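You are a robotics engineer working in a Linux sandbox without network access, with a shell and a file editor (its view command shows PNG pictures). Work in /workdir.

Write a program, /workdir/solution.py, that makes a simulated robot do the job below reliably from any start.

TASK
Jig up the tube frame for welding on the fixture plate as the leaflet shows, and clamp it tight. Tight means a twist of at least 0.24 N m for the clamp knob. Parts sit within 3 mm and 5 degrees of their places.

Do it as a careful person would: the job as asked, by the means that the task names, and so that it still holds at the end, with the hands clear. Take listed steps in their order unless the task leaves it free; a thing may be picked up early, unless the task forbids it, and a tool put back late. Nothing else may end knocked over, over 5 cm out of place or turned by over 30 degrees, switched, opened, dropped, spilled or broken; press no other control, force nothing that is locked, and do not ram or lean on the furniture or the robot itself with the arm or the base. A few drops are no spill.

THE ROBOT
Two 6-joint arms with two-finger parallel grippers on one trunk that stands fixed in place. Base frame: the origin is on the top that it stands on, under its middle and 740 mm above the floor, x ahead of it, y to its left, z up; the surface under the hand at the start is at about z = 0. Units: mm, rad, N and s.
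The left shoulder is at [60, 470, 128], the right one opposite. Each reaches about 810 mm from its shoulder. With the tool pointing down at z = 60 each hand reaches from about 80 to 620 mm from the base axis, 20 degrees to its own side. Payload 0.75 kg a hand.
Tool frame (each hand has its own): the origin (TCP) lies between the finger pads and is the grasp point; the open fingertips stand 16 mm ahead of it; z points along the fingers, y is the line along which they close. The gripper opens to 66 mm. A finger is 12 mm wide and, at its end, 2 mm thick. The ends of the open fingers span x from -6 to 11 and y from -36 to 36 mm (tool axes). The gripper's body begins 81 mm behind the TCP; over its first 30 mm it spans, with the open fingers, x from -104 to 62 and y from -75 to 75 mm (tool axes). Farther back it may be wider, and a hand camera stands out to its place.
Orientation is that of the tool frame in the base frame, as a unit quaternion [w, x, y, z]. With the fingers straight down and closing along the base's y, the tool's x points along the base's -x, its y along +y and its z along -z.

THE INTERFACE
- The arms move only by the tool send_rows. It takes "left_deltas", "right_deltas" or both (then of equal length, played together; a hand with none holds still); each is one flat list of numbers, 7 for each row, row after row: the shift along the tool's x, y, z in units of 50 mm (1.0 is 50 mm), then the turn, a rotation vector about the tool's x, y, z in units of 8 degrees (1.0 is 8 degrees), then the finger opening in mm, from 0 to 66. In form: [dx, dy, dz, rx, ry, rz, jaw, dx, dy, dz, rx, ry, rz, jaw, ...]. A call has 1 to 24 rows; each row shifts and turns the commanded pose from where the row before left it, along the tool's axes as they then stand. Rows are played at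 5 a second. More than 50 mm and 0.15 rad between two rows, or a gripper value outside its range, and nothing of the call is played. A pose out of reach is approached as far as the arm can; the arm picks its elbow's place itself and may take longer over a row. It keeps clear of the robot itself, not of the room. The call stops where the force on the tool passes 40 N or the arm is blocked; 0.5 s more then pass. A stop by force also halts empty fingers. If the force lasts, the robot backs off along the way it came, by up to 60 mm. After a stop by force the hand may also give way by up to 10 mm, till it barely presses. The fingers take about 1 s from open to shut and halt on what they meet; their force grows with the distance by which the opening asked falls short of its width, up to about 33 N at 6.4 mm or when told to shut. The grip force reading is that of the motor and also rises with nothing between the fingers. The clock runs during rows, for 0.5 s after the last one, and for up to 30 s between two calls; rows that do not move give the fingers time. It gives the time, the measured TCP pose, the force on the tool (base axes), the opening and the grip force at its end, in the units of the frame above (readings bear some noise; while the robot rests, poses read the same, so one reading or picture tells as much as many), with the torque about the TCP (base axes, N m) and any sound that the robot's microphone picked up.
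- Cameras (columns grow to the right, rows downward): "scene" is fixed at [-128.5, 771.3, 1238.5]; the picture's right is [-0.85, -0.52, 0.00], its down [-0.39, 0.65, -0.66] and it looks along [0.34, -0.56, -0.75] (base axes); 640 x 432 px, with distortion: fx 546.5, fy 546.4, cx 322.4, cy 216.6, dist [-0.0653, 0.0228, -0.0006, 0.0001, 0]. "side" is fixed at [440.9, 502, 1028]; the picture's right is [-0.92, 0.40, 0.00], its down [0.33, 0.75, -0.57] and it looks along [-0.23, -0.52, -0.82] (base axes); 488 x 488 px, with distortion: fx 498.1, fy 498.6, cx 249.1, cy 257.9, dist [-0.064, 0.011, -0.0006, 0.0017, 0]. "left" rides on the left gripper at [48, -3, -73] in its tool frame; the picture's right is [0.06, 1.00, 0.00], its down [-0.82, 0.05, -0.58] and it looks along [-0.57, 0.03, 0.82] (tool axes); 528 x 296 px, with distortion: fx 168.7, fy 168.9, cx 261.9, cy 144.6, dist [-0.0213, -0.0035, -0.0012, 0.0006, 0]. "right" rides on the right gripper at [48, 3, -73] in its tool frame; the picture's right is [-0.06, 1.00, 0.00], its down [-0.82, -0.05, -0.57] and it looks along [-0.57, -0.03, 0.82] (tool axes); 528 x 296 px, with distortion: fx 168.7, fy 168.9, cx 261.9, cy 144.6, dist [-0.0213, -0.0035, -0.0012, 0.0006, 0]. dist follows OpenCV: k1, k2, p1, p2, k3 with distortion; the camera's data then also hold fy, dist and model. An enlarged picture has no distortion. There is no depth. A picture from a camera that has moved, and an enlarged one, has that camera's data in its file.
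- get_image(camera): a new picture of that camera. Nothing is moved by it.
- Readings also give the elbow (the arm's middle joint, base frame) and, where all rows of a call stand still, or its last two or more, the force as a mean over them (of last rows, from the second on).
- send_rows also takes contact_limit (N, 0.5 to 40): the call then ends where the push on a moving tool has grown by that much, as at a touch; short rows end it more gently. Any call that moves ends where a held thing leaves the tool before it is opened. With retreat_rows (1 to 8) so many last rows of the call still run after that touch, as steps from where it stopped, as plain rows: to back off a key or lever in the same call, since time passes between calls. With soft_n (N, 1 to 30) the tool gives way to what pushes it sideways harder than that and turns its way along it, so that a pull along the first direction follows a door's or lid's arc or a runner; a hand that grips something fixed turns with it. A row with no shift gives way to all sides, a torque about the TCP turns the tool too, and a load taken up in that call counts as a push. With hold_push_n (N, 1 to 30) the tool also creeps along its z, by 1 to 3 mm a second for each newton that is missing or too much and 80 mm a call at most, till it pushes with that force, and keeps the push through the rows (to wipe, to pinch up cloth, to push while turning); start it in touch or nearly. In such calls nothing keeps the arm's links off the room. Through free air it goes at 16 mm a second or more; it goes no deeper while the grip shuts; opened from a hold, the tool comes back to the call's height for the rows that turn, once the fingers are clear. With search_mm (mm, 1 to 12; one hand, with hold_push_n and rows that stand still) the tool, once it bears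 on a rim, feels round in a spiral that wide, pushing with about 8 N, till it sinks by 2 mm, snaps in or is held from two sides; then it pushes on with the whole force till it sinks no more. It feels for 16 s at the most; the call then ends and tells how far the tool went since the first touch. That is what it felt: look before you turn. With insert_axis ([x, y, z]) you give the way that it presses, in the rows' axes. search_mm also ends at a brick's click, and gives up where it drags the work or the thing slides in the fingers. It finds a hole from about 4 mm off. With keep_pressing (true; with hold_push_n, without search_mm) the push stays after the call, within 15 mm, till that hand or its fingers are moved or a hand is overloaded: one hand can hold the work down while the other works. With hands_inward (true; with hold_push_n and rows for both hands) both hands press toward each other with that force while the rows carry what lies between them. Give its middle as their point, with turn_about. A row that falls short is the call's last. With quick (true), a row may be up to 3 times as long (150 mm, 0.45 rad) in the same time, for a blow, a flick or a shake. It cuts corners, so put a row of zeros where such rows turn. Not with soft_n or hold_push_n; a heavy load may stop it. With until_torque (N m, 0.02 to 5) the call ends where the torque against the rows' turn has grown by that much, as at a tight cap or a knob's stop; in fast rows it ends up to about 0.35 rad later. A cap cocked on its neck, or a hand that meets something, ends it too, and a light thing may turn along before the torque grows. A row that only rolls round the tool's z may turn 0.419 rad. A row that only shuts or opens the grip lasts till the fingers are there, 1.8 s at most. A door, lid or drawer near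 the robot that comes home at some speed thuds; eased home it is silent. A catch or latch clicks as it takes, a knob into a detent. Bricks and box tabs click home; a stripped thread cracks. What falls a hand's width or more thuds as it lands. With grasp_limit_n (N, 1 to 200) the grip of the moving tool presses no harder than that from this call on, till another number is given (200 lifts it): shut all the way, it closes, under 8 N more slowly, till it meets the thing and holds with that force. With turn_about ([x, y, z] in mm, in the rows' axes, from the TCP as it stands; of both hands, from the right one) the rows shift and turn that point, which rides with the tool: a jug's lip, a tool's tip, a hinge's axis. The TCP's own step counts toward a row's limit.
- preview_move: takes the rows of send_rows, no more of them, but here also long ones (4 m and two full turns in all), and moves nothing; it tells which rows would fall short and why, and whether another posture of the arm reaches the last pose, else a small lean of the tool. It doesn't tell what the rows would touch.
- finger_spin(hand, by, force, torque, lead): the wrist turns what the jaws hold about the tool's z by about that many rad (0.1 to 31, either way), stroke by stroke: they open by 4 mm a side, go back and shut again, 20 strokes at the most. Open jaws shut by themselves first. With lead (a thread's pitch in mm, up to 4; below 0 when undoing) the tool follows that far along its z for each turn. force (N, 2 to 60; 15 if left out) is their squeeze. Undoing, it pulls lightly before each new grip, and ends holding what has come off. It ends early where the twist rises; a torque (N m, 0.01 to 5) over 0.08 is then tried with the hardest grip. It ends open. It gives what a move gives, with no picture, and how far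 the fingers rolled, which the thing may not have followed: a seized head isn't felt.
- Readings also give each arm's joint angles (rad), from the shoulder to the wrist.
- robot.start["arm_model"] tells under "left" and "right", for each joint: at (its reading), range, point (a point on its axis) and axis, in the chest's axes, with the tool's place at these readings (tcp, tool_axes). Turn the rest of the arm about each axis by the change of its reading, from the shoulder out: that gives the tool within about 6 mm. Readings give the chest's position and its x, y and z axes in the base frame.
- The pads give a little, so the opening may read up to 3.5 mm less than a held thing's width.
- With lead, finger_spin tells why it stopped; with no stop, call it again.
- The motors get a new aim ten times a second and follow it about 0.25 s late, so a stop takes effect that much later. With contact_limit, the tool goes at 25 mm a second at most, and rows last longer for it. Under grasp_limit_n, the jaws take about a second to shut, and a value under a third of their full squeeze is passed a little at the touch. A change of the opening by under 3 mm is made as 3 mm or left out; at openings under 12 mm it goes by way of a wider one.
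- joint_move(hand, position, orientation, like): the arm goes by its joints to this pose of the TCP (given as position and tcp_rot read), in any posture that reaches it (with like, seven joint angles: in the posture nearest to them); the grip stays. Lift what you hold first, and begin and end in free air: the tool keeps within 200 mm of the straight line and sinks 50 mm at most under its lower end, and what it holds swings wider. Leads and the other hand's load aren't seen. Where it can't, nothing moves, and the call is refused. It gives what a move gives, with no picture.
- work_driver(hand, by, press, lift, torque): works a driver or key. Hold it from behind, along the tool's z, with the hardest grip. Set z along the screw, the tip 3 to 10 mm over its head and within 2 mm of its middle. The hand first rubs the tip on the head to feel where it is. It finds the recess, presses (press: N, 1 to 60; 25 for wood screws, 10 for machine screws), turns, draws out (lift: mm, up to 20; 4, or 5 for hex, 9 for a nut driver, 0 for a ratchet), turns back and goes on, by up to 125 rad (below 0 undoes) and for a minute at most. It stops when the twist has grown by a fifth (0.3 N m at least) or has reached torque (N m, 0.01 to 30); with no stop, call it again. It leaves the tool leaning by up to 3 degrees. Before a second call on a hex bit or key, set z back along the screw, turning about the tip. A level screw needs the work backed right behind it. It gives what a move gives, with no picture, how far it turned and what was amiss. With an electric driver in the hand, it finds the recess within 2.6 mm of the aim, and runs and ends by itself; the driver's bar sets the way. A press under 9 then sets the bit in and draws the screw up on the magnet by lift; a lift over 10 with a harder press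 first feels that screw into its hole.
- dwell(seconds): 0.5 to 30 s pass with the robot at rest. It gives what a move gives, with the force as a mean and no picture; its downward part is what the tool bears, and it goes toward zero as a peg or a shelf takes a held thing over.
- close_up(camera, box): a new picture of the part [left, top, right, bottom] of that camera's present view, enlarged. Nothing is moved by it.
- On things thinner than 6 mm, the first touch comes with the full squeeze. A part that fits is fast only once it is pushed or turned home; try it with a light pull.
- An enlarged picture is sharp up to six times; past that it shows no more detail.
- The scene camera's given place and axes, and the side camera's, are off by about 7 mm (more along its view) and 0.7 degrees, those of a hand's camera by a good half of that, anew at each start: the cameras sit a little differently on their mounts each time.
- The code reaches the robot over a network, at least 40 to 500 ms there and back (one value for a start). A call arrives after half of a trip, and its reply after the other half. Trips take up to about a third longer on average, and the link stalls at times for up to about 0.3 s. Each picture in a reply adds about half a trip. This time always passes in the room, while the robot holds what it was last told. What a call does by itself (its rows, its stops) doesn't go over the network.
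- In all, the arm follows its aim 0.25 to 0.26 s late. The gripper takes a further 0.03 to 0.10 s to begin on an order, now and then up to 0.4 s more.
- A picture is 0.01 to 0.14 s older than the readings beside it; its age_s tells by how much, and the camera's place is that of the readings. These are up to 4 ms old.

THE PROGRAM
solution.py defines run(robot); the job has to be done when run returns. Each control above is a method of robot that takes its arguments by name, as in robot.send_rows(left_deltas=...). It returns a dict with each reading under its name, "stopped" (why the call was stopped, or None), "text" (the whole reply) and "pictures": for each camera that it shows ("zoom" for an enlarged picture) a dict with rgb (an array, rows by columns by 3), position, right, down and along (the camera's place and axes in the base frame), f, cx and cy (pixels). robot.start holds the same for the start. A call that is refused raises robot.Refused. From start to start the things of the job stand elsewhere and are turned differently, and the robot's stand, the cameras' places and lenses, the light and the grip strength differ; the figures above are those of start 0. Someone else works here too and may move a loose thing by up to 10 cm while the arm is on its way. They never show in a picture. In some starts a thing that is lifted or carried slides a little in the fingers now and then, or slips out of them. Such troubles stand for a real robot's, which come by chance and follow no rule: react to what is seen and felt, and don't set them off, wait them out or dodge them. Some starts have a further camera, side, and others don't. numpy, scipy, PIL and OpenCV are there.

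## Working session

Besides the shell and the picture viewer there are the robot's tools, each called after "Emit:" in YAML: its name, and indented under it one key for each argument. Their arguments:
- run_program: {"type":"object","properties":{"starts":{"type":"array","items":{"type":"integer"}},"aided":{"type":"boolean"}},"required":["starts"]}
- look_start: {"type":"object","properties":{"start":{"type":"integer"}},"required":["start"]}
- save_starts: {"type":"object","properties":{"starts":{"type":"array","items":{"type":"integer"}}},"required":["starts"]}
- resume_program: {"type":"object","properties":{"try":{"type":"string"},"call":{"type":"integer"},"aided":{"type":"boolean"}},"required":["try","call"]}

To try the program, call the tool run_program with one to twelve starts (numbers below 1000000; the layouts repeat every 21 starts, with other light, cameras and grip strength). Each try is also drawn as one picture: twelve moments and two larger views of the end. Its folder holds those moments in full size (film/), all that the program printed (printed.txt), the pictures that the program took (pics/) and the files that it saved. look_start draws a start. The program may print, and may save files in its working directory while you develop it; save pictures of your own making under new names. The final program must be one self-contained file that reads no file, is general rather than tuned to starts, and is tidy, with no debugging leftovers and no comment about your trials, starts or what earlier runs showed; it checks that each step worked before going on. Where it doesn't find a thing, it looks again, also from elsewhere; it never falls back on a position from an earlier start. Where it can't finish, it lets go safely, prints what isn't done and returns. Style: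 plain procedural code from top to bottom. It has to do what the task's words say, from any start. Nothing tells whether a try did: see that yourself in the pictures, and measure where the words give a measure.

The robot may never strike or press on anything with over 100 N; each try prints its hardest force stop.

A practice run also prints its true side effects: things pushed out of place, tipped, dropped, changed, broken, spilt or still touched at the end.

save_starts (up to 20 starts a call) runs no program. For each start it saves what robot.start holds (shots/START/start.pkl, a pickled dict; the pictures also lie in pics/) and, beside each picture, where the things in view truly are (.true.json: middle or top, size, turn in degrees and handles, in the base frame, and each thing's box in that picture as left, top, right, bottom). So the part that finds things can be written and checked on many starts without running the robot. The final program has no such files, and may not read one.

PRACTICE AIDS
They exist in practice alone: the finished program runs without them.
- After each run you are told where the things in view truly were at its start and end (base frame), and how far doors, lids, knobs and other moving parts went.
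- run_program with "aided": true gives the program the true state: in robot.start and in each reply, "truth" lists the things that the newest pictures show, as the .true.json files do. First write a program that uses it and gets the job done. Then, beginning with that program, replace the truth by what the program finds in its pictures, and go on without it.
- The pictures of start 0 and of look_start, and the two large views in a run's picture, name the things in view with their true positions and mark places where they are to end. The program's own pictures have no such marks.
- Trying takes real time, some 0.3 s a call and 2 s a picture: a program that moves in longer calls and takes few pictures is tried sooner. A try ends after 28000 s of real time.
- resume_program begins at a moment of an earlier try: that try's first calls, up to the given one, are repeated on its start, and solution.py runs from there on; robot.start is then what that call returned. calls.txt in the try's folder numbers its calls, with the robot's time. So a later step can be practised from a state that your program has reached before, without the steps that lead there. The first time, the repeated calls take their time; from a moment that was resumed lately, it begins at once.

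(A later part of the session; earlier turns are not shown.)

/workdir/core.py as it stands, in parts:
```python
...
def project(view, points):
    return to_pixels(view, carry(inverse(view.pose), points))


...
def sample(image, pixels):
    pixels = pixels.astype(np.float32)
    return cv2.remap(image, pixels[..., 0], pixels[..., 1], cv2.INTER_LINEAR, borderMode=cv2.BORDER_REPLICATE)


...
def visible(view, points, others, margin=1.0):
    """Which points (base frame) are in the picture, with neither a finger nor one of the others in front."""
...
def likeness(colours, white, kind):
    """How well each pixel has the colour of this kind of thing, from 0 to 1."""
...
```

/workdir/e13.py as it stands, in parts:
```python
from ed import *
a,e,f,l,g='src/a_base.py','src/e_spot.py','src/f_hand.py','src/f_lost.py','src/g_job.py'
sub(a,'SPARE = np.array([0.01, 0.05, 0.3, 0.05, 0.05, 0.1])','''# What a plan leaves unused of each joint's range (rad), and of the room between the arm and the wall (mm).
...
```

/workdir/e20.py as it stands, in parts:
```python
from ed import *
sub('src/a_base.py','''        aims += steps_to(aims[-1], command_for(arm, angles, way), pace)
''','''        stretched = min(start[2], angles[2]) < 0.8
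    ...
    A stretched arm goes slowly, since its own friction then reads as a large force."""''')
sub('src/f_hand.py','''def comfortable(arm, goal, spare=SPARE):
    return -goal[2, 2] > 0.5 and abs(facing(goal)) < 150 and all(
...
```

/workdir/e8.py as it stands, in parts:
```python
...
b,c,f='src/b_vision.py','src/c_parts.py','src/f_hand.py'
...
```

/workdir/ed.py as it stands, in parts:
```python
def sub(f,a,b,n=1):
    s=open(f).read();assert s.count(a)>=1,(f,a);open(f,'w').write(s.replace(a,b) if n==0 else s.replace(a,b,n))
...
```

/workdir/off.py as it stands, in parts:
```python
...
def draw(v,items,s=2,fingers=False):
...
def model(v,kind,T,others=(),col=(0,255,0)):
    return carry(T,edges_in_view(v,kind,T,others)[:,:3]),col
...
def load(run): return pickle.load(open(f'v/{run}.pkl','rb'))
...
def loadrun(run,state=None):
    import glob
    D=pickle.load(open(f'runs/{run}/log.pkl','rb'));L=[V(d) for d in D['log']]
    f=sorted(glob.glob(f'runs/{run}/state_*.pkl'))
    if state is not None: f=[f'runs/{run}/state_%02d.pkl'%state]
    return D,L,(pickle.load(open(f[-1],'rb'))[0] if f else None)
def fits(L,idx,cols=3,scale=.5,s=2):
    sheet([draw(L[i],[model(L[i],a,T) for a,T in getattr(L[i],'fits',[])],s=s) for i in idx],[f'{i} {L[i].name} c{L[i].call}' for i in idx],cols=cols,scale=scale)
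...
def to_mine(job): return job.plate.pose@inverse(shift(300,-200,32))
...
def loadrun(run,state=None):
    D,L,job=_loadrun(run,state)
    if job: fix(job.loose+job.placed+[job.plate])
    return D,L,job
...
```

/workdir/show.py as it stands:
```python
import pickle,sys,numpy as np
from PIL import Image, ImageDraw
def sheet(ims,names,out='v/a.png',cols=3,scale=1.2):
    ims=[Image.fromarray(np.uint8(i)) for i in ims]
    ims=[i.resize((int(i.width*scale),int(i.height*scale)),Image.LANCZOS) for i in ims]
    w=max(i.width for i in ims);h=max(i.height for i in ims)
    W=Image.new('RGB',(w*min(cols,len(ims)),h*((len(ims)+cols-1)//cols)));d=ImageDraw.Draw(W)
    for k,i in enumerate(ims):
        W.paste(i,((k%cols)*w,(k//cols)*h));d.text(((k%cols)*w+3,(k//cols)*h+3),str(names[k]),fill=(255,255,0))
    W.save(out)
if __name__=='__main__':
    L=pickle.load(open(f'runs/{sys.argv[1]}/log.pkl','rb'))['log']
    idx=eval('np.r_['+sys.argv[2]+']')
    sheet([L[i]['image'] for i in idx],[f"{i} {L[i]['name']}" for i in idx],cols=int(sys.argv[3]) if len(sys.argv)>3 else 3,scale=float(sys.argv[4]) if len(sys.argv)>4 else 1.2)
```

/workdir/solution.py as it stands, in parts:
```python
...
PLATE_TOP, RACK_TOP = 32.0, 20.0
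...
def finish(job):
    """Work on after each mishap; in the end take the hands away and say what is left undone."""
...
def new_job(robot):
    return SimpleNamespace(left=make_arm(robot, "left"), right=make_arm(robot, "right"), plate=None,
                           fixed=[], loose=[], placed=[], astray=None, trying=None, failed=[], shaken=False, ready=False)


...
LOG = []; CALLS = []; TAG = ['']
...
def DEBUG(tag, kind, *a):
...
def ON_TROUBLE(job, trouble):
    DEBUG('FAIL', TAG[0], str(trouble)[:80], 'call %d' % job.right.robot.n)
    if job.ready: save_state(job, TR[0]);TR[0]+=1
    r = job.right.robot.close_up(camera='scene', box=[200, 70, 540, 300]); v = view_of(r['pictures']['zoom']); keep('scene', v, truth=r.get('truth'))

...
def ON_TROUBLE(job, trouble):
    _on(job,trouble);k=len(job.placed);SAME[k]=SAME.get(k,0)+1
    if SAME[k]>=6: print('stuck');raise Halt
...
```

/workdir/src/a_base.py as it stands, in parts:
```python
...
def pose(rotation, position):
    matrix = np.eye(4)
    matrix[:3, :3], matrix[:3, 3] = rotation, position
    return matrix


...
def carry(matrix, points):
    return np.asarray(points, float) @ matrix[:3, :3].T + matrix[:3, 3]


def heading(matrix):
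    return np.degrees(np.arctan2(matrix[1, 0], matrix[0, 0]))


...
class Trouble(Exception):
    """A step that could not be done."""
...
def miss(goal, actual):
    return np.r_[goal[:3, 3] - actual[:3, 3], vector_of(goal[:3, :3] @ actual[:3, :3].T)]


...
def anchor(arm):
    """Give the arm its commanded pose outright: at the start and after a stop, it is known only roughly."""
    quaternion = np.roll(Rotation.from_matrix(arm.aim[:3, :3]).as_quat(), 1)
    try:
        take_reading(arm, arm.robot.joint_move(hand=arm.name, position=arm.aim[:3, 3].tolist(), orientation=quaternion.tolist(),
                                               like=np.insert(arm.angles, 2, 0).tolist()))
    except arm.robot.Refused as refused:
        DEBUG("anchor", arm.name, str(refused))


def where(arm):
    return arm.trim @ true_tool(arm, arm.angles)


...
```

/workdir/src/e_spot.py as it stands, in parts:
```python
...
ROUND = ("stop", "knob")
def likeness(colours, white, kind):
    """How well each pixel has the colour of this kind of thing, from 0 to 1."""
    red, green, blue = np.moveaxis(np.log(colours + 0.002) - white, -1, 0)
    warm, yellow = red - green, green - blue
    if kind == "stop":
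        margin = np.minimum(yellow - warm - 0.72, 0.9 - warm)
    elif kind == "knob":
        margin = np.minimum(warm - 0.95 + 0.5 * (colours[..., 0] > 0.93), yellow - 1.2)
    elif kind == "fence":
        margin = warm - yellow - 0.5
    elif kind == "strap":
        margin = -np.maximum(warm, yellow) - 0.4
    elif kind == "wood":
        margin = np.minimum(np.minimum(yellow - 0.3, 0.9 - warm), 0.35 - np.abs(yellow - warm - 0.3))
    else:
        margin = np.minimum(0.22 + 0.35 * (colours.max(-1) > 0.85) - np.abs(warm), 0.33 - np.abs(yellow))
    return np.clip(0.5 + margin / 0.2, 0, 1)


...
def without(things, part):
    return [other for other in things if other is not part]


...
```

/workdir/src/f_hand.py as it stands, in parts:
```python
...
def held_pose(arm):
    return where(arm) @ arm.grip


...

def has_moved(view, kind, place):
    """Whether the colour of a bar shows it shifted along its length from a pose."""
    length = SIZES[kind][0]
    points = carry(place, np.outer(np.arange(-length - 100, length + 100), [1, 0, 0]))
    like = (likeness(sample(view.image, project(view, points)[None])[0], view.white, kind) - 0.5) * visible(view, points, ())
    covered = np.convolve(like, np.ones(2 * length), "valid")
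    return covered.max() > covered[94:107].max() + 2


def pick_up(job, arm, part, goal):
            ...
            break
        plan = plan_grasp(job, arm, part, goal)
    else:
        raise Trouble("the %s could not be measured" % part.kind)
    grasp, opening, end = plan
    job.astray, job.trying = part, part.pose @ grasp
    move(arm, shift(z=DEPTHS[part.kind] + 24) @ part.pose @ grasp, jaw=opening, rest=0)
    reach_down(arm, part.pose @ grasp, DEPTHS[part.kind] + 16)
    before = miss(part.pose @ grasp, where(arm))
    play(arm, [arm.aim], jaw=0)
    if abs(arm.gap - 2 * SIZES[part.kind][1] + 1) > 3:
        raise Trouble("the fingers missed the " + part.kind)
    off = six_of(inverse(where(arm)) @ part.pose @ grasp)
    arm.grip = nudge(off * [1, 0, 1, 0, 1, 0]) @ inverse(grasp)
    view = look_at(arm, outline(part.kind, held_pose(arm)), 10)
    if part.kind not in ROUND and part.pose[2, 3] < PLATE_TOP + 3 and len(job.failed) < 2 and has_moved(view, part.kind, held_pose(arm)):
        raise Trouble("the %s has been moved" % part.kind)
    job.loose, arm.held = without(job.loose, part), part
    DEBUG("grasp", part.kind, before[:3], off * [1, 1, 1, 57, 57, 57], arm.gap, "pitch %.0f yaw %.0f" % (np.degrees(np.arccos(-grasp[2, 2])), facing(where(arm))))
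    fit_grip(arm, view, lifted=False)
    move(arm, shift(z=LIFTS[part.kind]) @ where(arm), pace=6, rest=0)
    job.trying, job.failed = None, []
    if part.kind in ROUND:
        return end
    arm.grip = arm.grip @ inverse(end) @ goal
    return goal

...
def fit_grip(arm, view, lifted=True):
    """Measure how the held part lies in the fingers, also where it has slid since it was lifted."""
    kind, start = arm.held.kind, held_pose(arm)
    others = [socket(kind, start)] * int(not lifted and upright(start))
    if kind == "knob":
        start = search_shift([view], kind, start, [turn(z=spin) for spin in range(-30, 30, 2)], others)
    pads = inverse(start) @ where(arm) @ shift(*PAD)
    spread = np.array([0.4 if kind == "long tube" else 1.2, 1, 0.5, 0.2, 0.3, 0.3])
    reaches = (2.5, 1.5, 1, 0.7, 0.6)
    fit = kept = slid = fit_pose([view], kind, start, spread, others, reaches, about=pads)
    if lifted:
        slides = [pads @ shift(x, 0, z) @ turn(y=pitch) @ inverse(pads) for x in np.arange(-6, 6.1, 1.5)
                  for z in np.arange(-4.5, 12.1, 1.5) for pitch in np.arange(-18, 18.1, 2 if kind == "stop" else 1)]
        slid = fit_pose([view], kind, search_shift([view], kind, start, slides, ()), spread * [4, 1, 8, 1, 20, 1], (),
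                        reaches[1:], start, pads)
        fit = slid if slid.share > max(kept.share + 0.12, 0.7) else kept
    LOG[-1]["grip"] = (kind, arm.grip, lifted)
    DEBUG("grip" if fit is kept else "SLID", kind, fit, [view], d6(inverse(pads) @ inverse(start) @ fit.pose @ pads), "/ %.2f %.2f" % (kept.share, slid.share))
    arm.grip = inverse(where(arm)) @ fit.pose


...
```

Emit:
run_program:
  starts: [16,17,18,19,21,22,23,25]

```text
start 16: the program ran to its end; ended at 1069 s after 704 calls; force stops 0; side effects: none; picture: runs/037_start16/film.png
truly, at the start (base frame, mm): round stop middle [418.0, -402.0, 23.0], turned -85.0 degrees; round stop middle [424.0, -459.0, 23.0], turned -85.0 degrees; round stop middle [429.0, -516.0, 23.0], turned -85.0 degrees; round stop middle [473.0, -397.0, 23.0], turned -85.0 degrees; round stop middle [478.0, -454.0, 23.0], turned -85.0 degrees; round stop middle [484.0, -511.0, 23.0], turned -85.0 degrees; fence bar middle [299.0, -413.0, 20.0], turned -85.0 degrees; fence bar middle [304.0, -470.0, 20.0], turned -85.0 degrees; long tube middle [213.0, -13.0, 13.0], turned 8.0 degrees; long tube middle [287.0, 51.0, 13.0], turned -1.0 degrees; short tube middle [204.0, 114.0, 13.0], turned -6.0 degrees; short tube middle [421.0, 135.0, 13.0], turned -19.0 degrees; short tube middle [175.0, 174.0, 13.0], turned 2.0 degrees; clamp strap middle [494.0, -39.0, 5.0], turned -86.0 degrees; clamp strap middle [497.0, -243.0, 5.0], turned -93.0 degrees; clamp knob middle [265.0, -537.0, 41.0], turned -85.0 degrees
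truly, at the end (base frame, mm): round stop middle [400.0, -125.0, 35.0], turned -85.0 degrees; round stop middle [250.0, -175.0, 35.0], turned -83.0 degrees; round stop middle [350.0, -225.0, 35.0], turned -84.0 degrees; round stop middle [200.0, -125.0, 35.0], turned -83.0 degrees; round stop middle [400.0, -275.0, 35.0], turned -82.0 degrees; round stop middle [200.0, -275.0, 35.0], turned -84.0 degrees; fence bar middle [300.0, -75.0, 32.0], turned -90.0 degrees; fence bar middle [300.0, -325.0, 32.0], turned -90.0 degrees; long tube middle [376.0, -199.0, 45.0], turned 90.0 degrees; long tube middle [224.0, -200.0, 45.0], turned -90.0 degrees; short tube middle [300.0, -300.0, 45.0], turned -1.0 degrees; short tube middle [300.0, -200.0, 45.0], turned 0.0 degrees; short tube middle [300.0, -100.0, 45.0], turned 0.0 degrees; clamp strap middle [301.0, -125.0, 62.0], turned 0.0 degrees; clamp strap middle [300.0, -275.0, 62.0], turned -180.0 degrees; clamp knob middle [300.0, -275.0, 60.0], turned -92.0 degrees
16 found
Mishap: the fingers missed the short tube.
The frame is jigged up and clamped.

start 17: the program ran to its end; ended at 1067 s after 668 calls; force stops 0; side effects: none; picture: runs/037_start17/film.png
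truly, at the start (base frame, mm): round stop middle [398.0, -403.0, 23.0], turned -88.0 degrees; round stop middle [400.0, -460.0, 23.0], turned -88.0 degrees; round stop middle [402.0, -517.0, 23.0], turned -88.0 degrees; round stop middle [452.0, -401.0, 23.0], turned -88.0 degrees; round stop middle [455.0, -458.0, 23.0], turned -88.0 degrees; round stop middle [457.0, -515.0, 23.0], turned -88.0 degrees; fence bar middle [278.0, -407.0, 20.0], turned -88.0 degrees; fence bar middle [280.0, -464.0, 20.0], turned -88.0 degrees; long tube middle [304.0, -11.0, 13.0], turned -2.0 degrees; long tube middle [275.0, 54.0, 13.0], turned -2.0 degrees; short tube middle [213.0, 114.0, 13.0], turned 3.0 degrees; short tube middle [496.0, 77.0, 13.0], turned -13.0 degrees; short tube middle [342.0, 210.0, 13.0], turned -22.0 degrees; clamp strap middle [458.0, -49.0, 5.0], turned -90.0 degrees; clamp strap middle [481.0, -273.0, 5.0], turned -85.0 degrees; clamp knob middle [237.0, -529.0, 41.0], turned -88.0 degrees
truly, at the end (base frame, mm): round stop middle [400.0, -125.0, 35.0], turned -87.0 degrees; round stop middle [250.0, -175.0, 35.0], turned -87.0 degrees; round stop middle [400.0, -275.0, 35.0], turned -86.0 degrees; round stop middle [200.0, -125.0, 35.0], turned -87.0 degrees; round stop middle [350.0, -225.0, 35.0], turned -87.0 degrees; round stop middle [200.0, -275.0, 35.0], turned -87.0 degrees; fence bar middle [300.0, -75.0, 32.0], turned -90.0 degrees; fence bar middle [300.0, -325.0, 32.0], turned -90.0 degrees; long tube middle [376.0, -200.0, 45.0], turned -90.0 degrees; long tube middle [225.0, -199.0, 45.0], turned -89.0 degrees; short tube middle [301.0, -301.0, 45.0], turned 0.0 degrees; short tube middle [301.0, -199.0, 45.0], turned 0.0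 degrees; short tube middle [300.0, -99.0, 45.0], turned 0.0 degrees; clamp strap middle [300.0, -125.0, 62.0], turned -180.0 degrees; clamp strap middle [300.0, -275.0, 62.0], turned -180.0 degrees; clamp knob middle [300.0, -275.0, 60.0], turned -113.0 degrees
Mishap: the fence slipped out of the fingers.
The frame is jigged up and clamped.

start 18: the program ran to its end; ended at 1016 s after 666 calls; force stops 0; side effects: none; picture: runs/037_start18/film.png
truly, at the start (base frame, mm): round stop middle [419.0, -427.0, 23.0], turned -92.0 degrees; round stop middle [417.0, -484.0, 23.0], turned -92.0 degrees; round stop middle [415.0, -541.0, 23.0], turned -92.0 degrees; round stop middle [474.0, -429.0, 23.0], turned -92.0 degrees; round stop middle [472.0, -486.0, 23.0], turned -92.0 degrees; round stop middle [470.0, -543.0, 23.0], turned -92.0 degrees; fence bar middle [299.0, -423.0, 20.0], turned -92.0 degrees; fence bar middle [297.0, -480.0, 20.0], turned -92.0 degrees; long tube middle [250.0, -1.0, 13.0], turned 1.0 degrees; long tube middle [313.0, 48.0, 13.0], turned 2.0 degrees; short tube middle [155.0, 109.0, 13.0], turned 6.0 degrees; short tube middle [401.0, 135.0, 13.0], turned -1.0 degrees; short tube middle [210.0, 200.0, 13.0], turned 12.0 degrees; clamp strap middle [454.0, -37.0, 5.0], turned -89.0 degrees; clamp strap middle [480.0, -251.0, 5.0], turned -98.0 degrees; clamp knob middle [250.0, -541.0, 41.0], turned -92.0 degrees
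truly, at the end (base frame, mm): round stop middle [400.0, -125.0, 35.0], turned -92.0 degrees; round stop middle [250.0, -175.0, 35.0], turned -92.0 degrees; round stop middle [400.0, -275.0, 35.0], turned -92.0 degrees; round stop middle [200.0, -125.0, 35.0], turned -93.0 degrees; round stop middle [350.0, -225.0, 35.0], turned -94.0 degrees; round stop middle [200.0, -275.0, 35.0], turned -92.0 degrees; fence bar middle [300.0, -75.0, 32.0], turned -90.0 degrees; fence bar middle [300.0, -325.0, 32.0], turned -90.0 degrees; long tube middle [376.0, -199.0, 45.0], turned 90.0 degrees; long tube middle [224.0, -199.0, 45.0], turned 90.0 degrees; short tube middle [299.0, -301.0, 45.0], turned 0.0 degrees; short tube middle [300.0, -199.0, 45.0], turned 0.0 degrees; short tube middle [300.0, -100.0, 45.0], turned 0.0 degrees; clamp strap middle [300.0, -125.0, 62.0], turned 0.0 degrees; clamp strap middle [300.0, -275.0, 62.0], turned -180.0 degrees; clamp knob middle [300.0, -275.0, 60.0], turned -107.0 degrees
Mishap: the long tube slipped out of the fingers.
The frame is jigged up and clamped.

start 19: the program ran to its end; ended at 1027 s after 644 calls; force stops 0; side effects: none; picture: runs/037_start19/film.png
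truly, at the start (base frame, mm): round stop middle [377.0, -400.0, 23.0], turned -87.0 degrees; round stop middle [379.0, -457.0, 23.0], turned -87.0 degrees; round stop middle [382.0, -514.0, 23.0], turned -87.0 degrees; round stop middle [432.0, -398.0, 23.0], turned -87.0 degrees; round stop middle [434.0, -455.0, 23.0], turned -87.0 degrees; round stop middle [437.0, -512.0, 23.0], turned -87.0 degrees; fence bar middle [257.0, -406.0, 20.0], turned -87.0 degrees; fence bar middle [260.0, -463.0, 20.0], turned -87.0 degrees; long tube middle [295.0, -5.0, 13.0], turned 0.0 degrees; long tube middle [270.0, 49.0, 13.0], turned 6.0 degrees; short tube middle [232.0, 111.0, 13.0], turned -8.0 degrees; short tube middle [454.0, 138.0, 13.0], turned 27.0 degrees; short tube middle [342.0, 213.0, 13.0], turned 4.0 degrees; clamp strap middle [456.0, -24.0, 5.0], turned -87.0 degrees; clamp strap middle [474.0, -214.0, 5.0], turned -90.0 degrees; clamp knob middle [217.0, -528.0, 41.0], turned -87.0 degrees
truly, at the end (base frame, mm): round stop middle [200.0, -125.0, 35.0], turned -88.0 degrees; round stop middle [250.0, -175.0, 35.0], turned -88.0 degrees; round stop middle [200.0, -275.0, 35.0], turned -88.0 degrees; round stop middle [400.0, -125.0, 35.0], turned -88.0 degrees; round stop middle [350.0, -225.0, 35.0], turned -88.0 degrees; round stop middle [400.0, -275.0, 35.0], turned -88.0 degrees; fence bar middle [300.0, -75.0, 32.0], turned -90.0 degrees; fence bar middle [300.0, -325.0, 32.0], turned -90.0 degrees; long tube middle [376.0, -199.0, 45.0], turned 90.0 degrees; long tube middle [225.0, -200.0, 45.0], turned 90.0 degrees; short tube middle [301.0, -301.0, 45.0], turned 0.0 degrees; short tube middle [301.0, -199.0, 45.0], turned 0.0 degrees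; short tube middle [302.0, -99.0, 45.0], turned 0.0 degrees; clamp strap middle [300.0, -125.0, 62.0], turned 0.0 degrees; clamp strap middle [300.0, -274.0, 62.0], turned 180.0 degrees; clamp knob middle [300.0, -275.0, 60.0], turned -81.0 degrees
The frame is jigged up and clamped.

start 21: the program ran to its end; ended at 1095 s after 673 calls; force stops 0; side effects: none; picture: runs/037_start21/film.png
truly, at the start (base frame, mm): round stop middle [419.0, -424.0, 23.0], turned -91.0 degrees; round stop middle [418.0, -481.0, 23.0], turned -91.0 degrees; round stop middle [416.0, -538.0, 23.0], turned -91.0 degrees; round stop middle [474.0, -426.0, 23.0], turned -91.0 degrees; round stop middle [473.0, -482.0, 23.0], turned -91.0 degrees; round stop middle [471.0, -539.0, 23.0], turned -91.0 degrees; fence bar middle [299.0, -421.0, 20.0], turned -91.0 degrees; fence bar middle [298.0, -478.0, 20.0], turned -91.0 degrees; long tube middle [295.0, -5.0, 13.0], turned 0.0 degrees; long tube middle [223.0, 57.0, 13.0], turned -2.0 degrees; short tube middle [238.0, 118.0, 13.0], turned -3.0 degrees; short tube middle [391.0, 150.0, 13.0], turned 33.0 degrees; short tube middle [166.0, 172.0, 13.0], turned 6.0 degrees; clamp strap middle [453.0, -17.0, 5.0], turned -79.0 degrees; clamp strap middle [466.0, -264.0, 5.0], turned -99.0 degrees; clamp knob middle [251.0, -540.0, 41.0], turned -91.0 degrees
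truly, at the end (base frame, mm): round stop middle [400.0, -125.0, 35.0], turned -91.0 degrees; round stop middle [250.0, -175.0, 35.0], turned -91.0 degrees; round stop middle [400.0, -275.0, 35.0], turned -91.0 degrees; round stop middle [200.0, -125.0, 35.0], turned -90.0 degrees; round stop middle [350.0, -225.0, 35.0], turned -91.0 degrees; round stop middle [200.0, -275.0, 35.0], turned -90.0 degrees; fence bar middle [300.0, -75.0, 32.0], turned -90.0 degrees; fence bar middle [300.0, -325.0, 32.0], turned -90.0 degrees; long tube middle [376.0, -199.0, 45.0], turned 90.0 degrees; long tube middle [225.0, -199.0, 45.0], turned -89.0 degrees; short tube middle [302.0, -300.0, 45.0], turned 0.0 degrees; short tube middle [302.0, -200.0, 45.0], turned 0.0 degrees; short tube middle [302.0, -99.0, 45.0], turned 0.0 degrees; clamp strap middle [300.0, -124.0, 62.0], turned 0.0 degrees; clamp strap middle [300.0, -275.0, 62.0], turned 180.0 degrees; clamp knob middle [300.0, -275.0, 60.0], turned -153.0 degrees
Mishap: the fingers missed the short tube.
The frame is jigged up and clamped.

start 22: the program ran to its end; ended at 972 s after 674 calls; force stops 0; side effects: none; picture: runs/037_start22/film.png
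truly, at the start (base frame, mm): round stop middle [407.0, -391.0, 23.0], turned -82.0 degrees; round stop middle [415.0, -448.0, 23.0], turned -82.0 degrees; round stop middle [423.0, -504.0, 23.0], turned -82.0 degrees; round stop middle [462.0, -384.0, 23.0], turned -82.0 degrees; round stop middle [469.0, -440.0, 23.0], turned -82.0 degrees; round stop middle [477.0, -497.0, 23.0], turned -82.0 degrees; fence bar middle [288.0, -408.0, 20.0], turned -82.0 degrees; fence bar middle [296.0, -464.0, 20.0], turned -82.0 degrees; long tube middle [303.0, 2.0, 13.0], turned 0.0 degrees; long tube middle [290.0, 56.0, 13.0], turned -3.0 degrees; short tube middle [150.0, 113.0, 13.0], turned 2.0 degrees; short tube middle [432.0, 149.0, 13.0], turned -21.0 degrees; short tube middle [233.0, 188.0, 13.0], turned -12.0 degrees; clamp strap middle [465.0, -31.0, 5.0], turned -83.0 degrees; clamp strap middle [491.0, -219.0, 5.0], turned -86.0 degrees; clamp knob middle [260.0, -533.0, 41.0], turned -82.0 degrees
truly, at the end (base frame, mm): round stop middle [200.0, -125.0, 35.0], turned -81.0 degrees; round stop middle [250.0, -175.0, 35.0], turned -80.0 degrees; round stop middle [401.0, -275.0, 35.0], turned -79.0 degrees; round stop middle [400.0, -125.0, 35.0], turned -80.0 degrees; round stop middle [350.0, -225.0, 35.0], turned -80.0 degrees; round stop middle [200.0, -275.0, 35.0], turned -81.0 degrees; fence bar middle [300.0, -75.0, 32.0], turned -90.0 degrees; fence bar middle [300.0, -325.0, 32.0], turned -90.0 degrees; long tube middle [376.0, -199.0, 45.0], turned 90.0 degrees; long tube middle [225.0, -199.0, 45.0], turned -89.0 degrees; short tube middle [301.0, -300.0, 45.0], turned 0.0 degrees; short tube middle [301.0, -199.0, 45.0], turned 0.0 degrees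; short tube middle [302.0, -99.0, 45.0], turned 0.0 degrees; clamp strap middle [300.0, -125.0, 62.0], turned 0.0 degrees; clamp strap middle [300.0, -274.0, 62.0], turned 180.0 degrees; clamp knob middle [300.0, -275.0, 60.0], turned -163.0 degrees
Mishap: the strap has been moved.
The frame is jigged up and clamped.

start 23: the program ran to its end; ended at 951 s after 638 calls; force stops 0; side effects: none; picture: runs/037_start23/film.png
truly, at the start (base frame, mm): round stop middle [404.0, -407.0, 23.0], turned -90.0 degrees; round stop middle [404.0, -464.0, 23.0], turned -90.0 degrees; round stop middle [403.0, -521.0, 23.0], turned -90.0 degrees; round stop middle [459.0, -408.0, 23.0], turned -90.0 degrees; round stop middle [459.0, -465.0, 23.0], turned -90.0 degrees; round stop middle [458.0, -522.0, 23.0], turned -90.0 degrees; fence bar middle [284.0, -406.0, 20.0], turned -90.0 degrees; fence bar middle [284.0, -463.0, 20.0], turned -90.0 degrees; long tube middle [187.0, -33.0, 13.0], turned -2.0 degrees; long tube middle [279.0, 38.0, 13.0], turned -13.0 degrees; short tube middle [232.0, 116.0, 13.0], turned 4.0 degrees; short tube middle [420.0, 146.0, 13.0], turned -1.0 degrees; short tube middle [227.0, 184.0, 13.0], turned 2.0 degrees; clamp strap middle [462.0, -31.0, 5.0], turned -83.0 degrees; clamp strap middle [482.0, -252.0, 5.0], turned -96.0 degrees; clamp knob middle [238.0, -526.0, 41.0], turned -90.0 degrees
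truly, at the end (base frame, mm): round stop middle [400.0, -125.0, 35.0], turned -95.0 degrees; round stop middle [250.0, -175.0, 35.0], turned -91.0 degrees; round stop middle [400.0, -275.0, 35.0], turned -91.0 degrees; round stop middle [200.0, -125.0, 35.0], turned -91.0 degrees; round stop middle [350.0, -225.0, 35.0], turned -95.0 degrees; round stop middle [200.0, -275.0, 35.0], turned -91.0 degrees; fence bar middle [300.0, -75.0, 32.0], turned -90.0 degrees; fence bar middle [300.0, -325.0, 32.0], turned -90.0 degrees; long tube middle [376.0, -201.0, 45.0], turned -90.0 degrees; long tube middle [225.0, -201.0, 45.0], turned -90.0 degrees; short tube middle [301.0, -300.0, 45.0], turned -1.0 degrees; short tube middle [300.0, -200.0, 45.0], turned 0.0 degrees; short tube middle [301.0, -99.0, 45.0], turned 0.0 degrees; clamp strap middle [301.0, -275.0, 62.0], turned 0.0 degrees; clamp strap middle [300.0, -125.0, 62.0], turned -180.0 degrees; clamp knob middle [300.0, -275.0, 60.0], turned -112.0 degrees
The frame is jigged up and clamped.

start 25: the program ran to its end; ended at 1123 s after 685 calls; force stops 0; side effects: none; picture: runs/037_start25/film.png
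truly, at the start (base frame, mm): round stop middle [415.0, -419.0, 23.0], turned -87.0 degrees; round stop middle [418.0, -476.0, 23.0], turned -87.0 degrees; round stop middle [421.0, -533.0, 23.0], turned -87.0 degrees; round stop middle [470.0, -416.0, 23.0], turned -87.0 degrees; round stop middle [473.0, -473.0, 23.0], turned -87.0 degrees; round stop middle [476.0, -530.0, 23.0], turned -87.0 degrees; fence bar middle [295.0, -426.0, 20.0], turned -87.0 degrees; fence bar middle [298.0, -483.0, 20.0], turned -87.0 degrees; long tube middle [270.0, -11.0, 13.0], turned 2.0 degrees; long tube middle [278.0, 50.0, 13.0], turned 3.0 degrees; short tube middle [232.0, 105.0, 13.0], turned -3.0 degrees; short tube middle [383.0, 138.0, 13.0], turned 31.0 degrees; short tube middle [172.0, 162.0, 13.0], turned 8.0 degrees; clamp strap middle [481.0, -42.0, 5.0], turned -89.0 degrees; clamp strap middle [467.0, -234.0, 5.0], turned -98.0 degrees; clamp knob middle [257.0, -548.0, 41.0], turned -87.0 degrees
truly, at the end (base frame, mm): round stop middle [400.0, -125.0, 35.0], turned -87.0 degrees; round stop middle [250.0, -175.0, 35.0], turned -85.0 degrees; round stop middle [400.0, -275.0, 35.0], turned -82.0 degrees; round stop middle [200.0, -125.0, 35.0], turned -82.0 degrees; round stop middle [350.0, -225.0, 35.0], turned -86.0 degrees; round stop middle [200.0, -275.0, 35.0], turned -86.0 degrees; fence bar middle [300.0, -75.0, 32.0], turned -90.0 degrees; fence bar middle [300.0, -325.0, 32.0], turned -90.0 degrees; long tube middle [376.0, -200.0, 45.0], turned 90.0 degrees; long tube middle [225.0, -199.0, 45.0], turned 90.0 degrees; short tube middle [301.0, -301.0, 45.0], turned 0.0 degrees; short tube middle [301.0, -199.0, 45.0], turned 0.0 degrees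; short tube middle [302.0, -99.0, 45.0], turned 0.0 degrees; clamp strap middle [300.0, -126.0, 62.0], turned 0.0 degrees; clamp strap middle [300.0, -276.0, 62.0], turned -180.0 degrees; clamp knob middle [300.0, -275.0, 60.0], turned -123.0 degrees
Mishap: the strap has been moved.
The frame is jigged up and clamped.
```

```bash
cd /workdir && cat > an45.py <<'EOF'
import pickle,glob,numpy as np
for f in sorted(glob.glob('runs/03[67]*/log.pkl')):
    C=pickle.load(open(f,'rb'))['calls']
    free=[c['r']['right_moment'][2] for c in C if 'until_torque' in c['o'] and not c['r']['stopped']]
    fin=[]
    for a,b in zip(C,C[1:]):
        if a['tag']=='knob' and a['r']['right_moment'][2]>=.42 and b['r']['right_finger_gap']>45: fin.append((a['r']['right_moment'][2],b['r']['right_moment'][2]))
    print(f[5:16],'free',min(free),max(free),'final/open',fin)
EOF
python3 an45.py; for s in 16 17 18 21 22 25; do echo "== $s"; grep -E "FAIL|TROUBLE|pin |anchor" runs/037_start$s/notes.txt | cut -c1-150; done
```

```text
036_start10 free 0.0 0.1 final/open [(0.42, -0.01), (0.44, -0.04)]
036_start11 free -0.02 0.07 final/open [(0.48, 0.03), (0.48, 0.02)]
036_start12 free 0.01 0.11 final/open [(0.5, 0.05), (0.52, 0.05)]
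036_start13 free 0.01 0.11 final/open [(0.46, -0.03), (0.56, 0.02)]
036_start7/ free 0.0 0.12 final/open [(0.52, 0.02), (0.53, 0.01)]
036_start9/ free 0.01 0.07 final/open [(0.42, 0.03), (0.49, -0.02)]
037_start16 free 0.01 0.09 final/open [(0.44, 0.07), (0.53, 0.01)]
037_start17 free 0.02 0.11 final/open [(0.46, 0.02), (0.47, -0.01)]
037_start18 free 0.0 0.08 final/open [(0.42, -0.03), (0.47, 0.06)]
037_start19 free -0.03 0.1 final/open [(0.45, 0.05), (0.57, 0.02)]
037_start21 free 0.02 0.12 final/open [(0.46, 0.04), (0.43, 0.02)]
037_start22 free -0.01 0.06 final/open [(0.45, 0.02), (0.55, 0.03)]
037_start23 free -0.03 0.11 final/open [(0.42, 0.04), (0.59, 0.02)]
037_start25 free 0.0 0.09 final/open [(0.47, -0.05), (0.52, 0.03)]
== 16
234 FAIL short tube the fingers missed the short tube call 354
239 pin short tube sh0.64 n220 #110 [304.8 -13.6 11.5] [-0.5 0.0 57.0] -0.8
== 17
143 TROUBLE right the fence slipped out of the fingers [270.0 -458.1 57.3] 0.0 rows 5 [0.4 -0.3 1.3] [0.4 1.7 -0.2] 
143 FAIL fence the fence slipped out of the fingers call 232
148 pin fence sh0.74 n397 #78 [276.2 -457.6 25.1] [-0.2 -7.7 56.5] 3.8
== 18
167 TROUBLE right the long tube slipped out of the fingers [259.7 -8.8 131.9] 0.0 rows 20 [-5.7 -14.1 -3.4] [2.0 -1.7 0.3] 
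167 FAIL long tube the long tube slipped out of the fingers call 254
172 pin long tube sh0.72 n391 #85 [254.6 -8.8 12.2] [0.1 -0.0 57.0] 0.7
== 21
238 FAIL short tube the fingers missed the short tube call 355
243 pin short tube sh0.88 n300 #108 [430.7 227.0 11.6] [0.4 0.0 57.0] 28.1
== 22
312 FAIL strap the strap has been moved call 453
318 pin strap sh1.00 n435 #129 [459.6 -24.9 5.7] [0.2 -0.2 57.0] -82.4
== 25
325 FAIL strap the strap has been moved call 464
331 pin strap sh1.00 n429 #129 [477.8 -39.9 5.0] [0.0 0.6 57.0] -88.8
```

```bash
cd /workdir && cat > an46.py <<'EOF'
from off import *
ims=[]
for run,call in (('037_start22',312),('037_start25',325)):
    D,L,job=loadrun(run,50)
    idx=[i for i,v in enumerate(L) if v.call==call and v.name!='scene'][0];v=L[idx]
    ex=[i for i in range(idx) if getattr(L[i],'fits',None)][-1];P=L[ex].fits[-1][1]
    print(run,idx,ex,P[:3,3],heading(P),carry(to_mine(job),[(465,-31,10),(481,-42,10)]))
    points = carry(P, np.outer(np.arange(-185, 185), [1, 0, 0]))
    like = (likeness(sample(v.image, project(v, points)[None])[0], v.white, 'strap') - 0.5) * visible(v, points, ())
    print(''.join('#' if l>.2 else '.' if l<-.2 else ' ' for l in like[::2]))
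    ims+=[draw(L[ex],[model(L[ex],'strap',P)]),draw(v,[model(v,'strap',P)])]
sheet(ims,['']*4,cols=2,scale=.6)
EOF
python3 an46.py
```

```text
037_start22 124 123 [459.03 -24.99   9.94] -82.42231380232417 [[459.62 -24.38  10.  ]
 [475.74 -35.2   10.  ]]
                                                                      ####################.....########################################.....###########                                  
037_start25 124 123 [476.11 -39.89  10.24] -89.3347016988527 [[459.77 -29.18  10.  ]
 [475.79 -40.14  10.  ]]
                                                                        ##################..... ############     ######################..... ##########                                  
```

View /workdir/v/a.png

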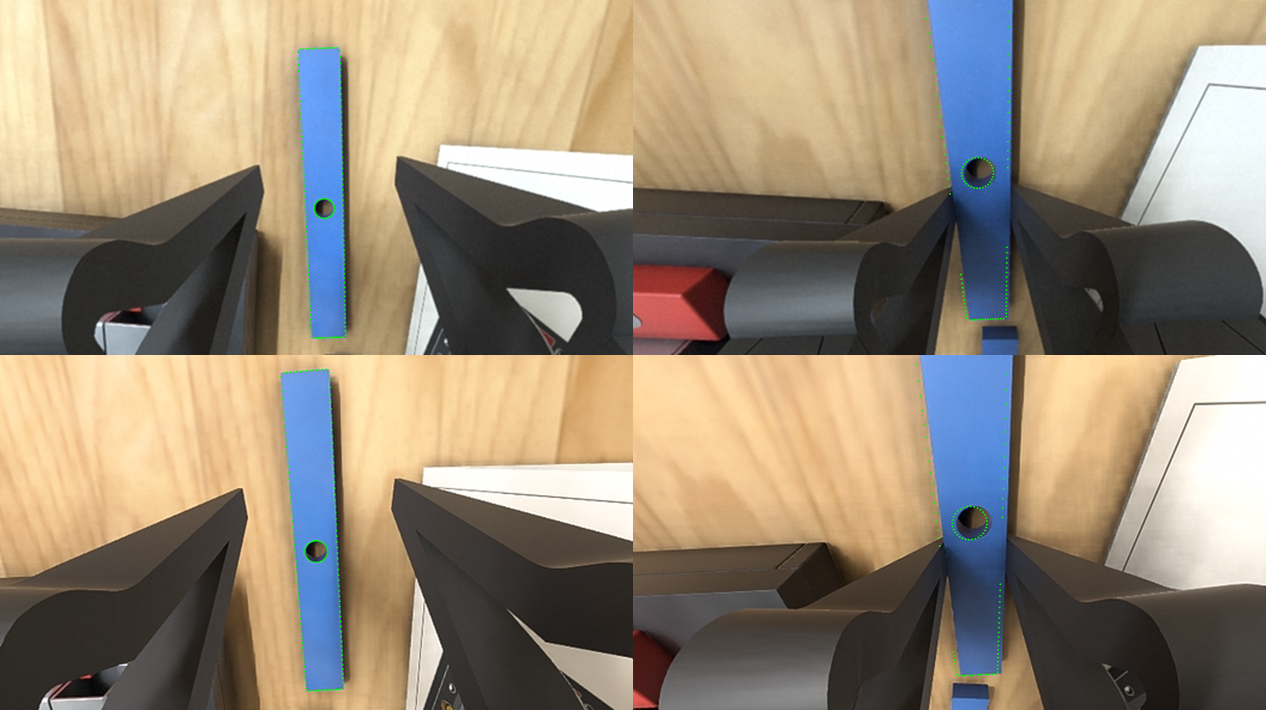

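```bash
cd /workdir && cat > e21.py <<'EOF'
from ed import *
sub('src/f_hand.py','def has_moved(view, kind, place):','def has_moved(view, kind, place, others):')
sub('src/f_hand.py','''    like = (likeness(sample(view.image, project(view, points)[None])[0], view.white, kind) - 0.5) * visible(view, points, ())
    covered = np.convolve(like, np.ones(2 * length), "valid")
''','''    like = likeness(sample(view.image, project(view, points)[None])[0], view.white, kind) - 0.5
    covered = np.convolve(like * visible(view, points, others, 5), np.ones(2 * length), "valid")
''')
sub('src/f_hand.py','''    if part.kind not in ROUND and part.pose[2, 3] < PLATE_TOP + 3 and len(job.failed) < 2 and has_moved(view, part.kind, held_pose(arm)):
        raise Trouble("the %s has been moved" % part.kind)
    job.loose, arm.held = without(job.loose, part), part
''','''    others, on_the_bench = without(job.loose, part), part.pose[2, 3] < PLATE_TOP + 3
    if part.kind not in ROUND and on_the_bench and len(job.failed) < 2 and has_moved(view, part.kind, held_pose(arm), others):
        raise Trouble("the %s has been moved" % part.kind)
    job.loose, arm.held = others, part
''')
sub('src/a_base.py','''    except arm.robot.Refused as refused:
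        DEBUG("anchor", arm.name, str(refused))
''','''    except arm.robot.Refused:
        print("The %s arm goes on from its measured pose." % arm.name)
''')
sub('src/e_spot.py','''    elif kind == "wood":
        margin = np.minimum(np.minimum(yellow - 0.3, 0.9 - warm), 0.35 - np.abs(yellow - warm - 0.3))
''','')
sub('src/f_hand.py','''    before = miss(part.pose @ grasp, where(arm))
''','')
sub('src/f_hand.py','DEBUG("grasp", part.kind, before[:3], off','DEBUG("grasp", part.kind, off')
sub('src/f_hand.py','''    LOG[-1]["grip"] = (kind, arm.grip, lifted)
''','')
EOF
python3 e21.py && grep -n '"wood"' src/*.py; cat > final.py <<'EOF'
import glob,re,ast
text=''.join(open(f).read() for f in sorted(glob.glob('src/*.py')))
text=''.join(l for l in text.splitlines(True) if not re.match(r'\s*(DEBUG|ON_TROUBLE)\(',l))
text=open('head.txt').read()+text+'''

def run(robot):
    finish(new_job(robot))
'''
tree=ast.parse(text)
open('solution.py','w').write(text)
names=[n.name for n in tree.body if isinstance(n,ast.FunctionDef)]+[t.id for n in tree.body if isinstance(n,ast.Assign) for t in ast.walk(n.targets[0]) if isinstance(t,ast.Name)]
print('unused',[n for n in names if len(re.findall(r'\b%s\b'%n,text))<2],'twice',{n for n in names if names.count(n)>1})
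print(len(text.splitlines()),'lines; longer than 130:',[i+1 for i,l in enumerate(text.splitlines()) if len(l)>130])
EOF
cat > head.txt <<'EOF'
"""Jig up the tube frame on the fixture plate as the leaflet shows, and clamp it.

Both arms first calibrate themselves and their cameras on the plate's grid of holes. Each part is then found by its
colour, measured by its edges, gripped, measured again in the fingers, led into its seat and checked there: stops,
fences, long tubes, short tubes, straps, knobs. The right arm does the seating; the left passes it what lies too far
off. A part that slips or is moved is sought anew. Lengths are in mm, and poses are 4 x 4 matrices in the base frame.
"""
EOF
python3 final.py; python3 -m pyflakes solution.py 2>&1 | head
```

```text
unused ['run'] twice set()
1764 lines; longer than 130: [229, 843, 1012, 1029, 1098, 1518]
python3.13: No module named pyflakes
```

```bash
cd /workdir && cat > an47.py <<'EOF'
import pickle,glob,re,numpy as np
np.set_printoptions(suppress=True,precision=0)
for f in sorted(glob.glob('runs/0*/notes.txt')):
    T=open(f).read()
    if 'DROPPED' in T: continue
    for m in re.finditer(r'(\d+) TROUBLE (\w+) (.*?(?:slipped|left the tool).*?)\[(.*?)\] (\S+) rows (\d+)',T):
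        C=pickle.load(open(f.replace('notes.txt','log.pkl'),'rb'))['calls'];k=int(m[1])
        j=max(i for i in range(min(k,len(C))) if C[i]['arm']==m[2] and C[i]['n']==1)
        print(f[5:16],m[3][:22],'calls since grip',k-j,'moved',np.array(m[4].split(),float)-C[j]['true'][:3,3],'rows',m[6])
EOF
python3 an47.py; grep -h -A0 "" runs/037_start17/calls.txt | sed -n 229,234p; grep -h "" runs/037_start18/calls.txt | sed -n 250,256p
```

```text
018_start3/ the short tube slipped calls since grip 2 moved [  45. -181.   95.] rows 10
020_start1/ the short tube slipped calls since grip 2 moved [ 0. -1. 96.] rows 16
026_start3/ the strap slipped out  calls since grip 2 moved [-1.  1. 96.] rows 21
036_start10 the stop slipped out o calls since grip 2 moved [-8. 29. 67.] rows 16
036_start10 the stop slipped out o calls since grip 2 moved [-0.  0. 23.] rows 20
036_start13 the short tube slipped calls since grip 2 moved [-28. -80.  57.] rows 11
037_start17 the fence slipped out  calls since grip 1 moved [ 0. -0. 21.] rows 5
037_start18 the long tube slipped  calls since grip 2 moved [  2.  -6. 107.] rows 20
229 335.9 s send_rows
230 337.2 s send_rows
231 337.4 s close_up
232 339.8 s send_rows
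233 340.0 s close_up
234 342.0 s send_rows
250 355.2 s send_rows
251 356.4 s send_rows
252 356.6 s close_up
253 358.1 s send_rows
254 360.0 s send_rows
255 360.1 s close_up
256 362.0 s send_rows
```

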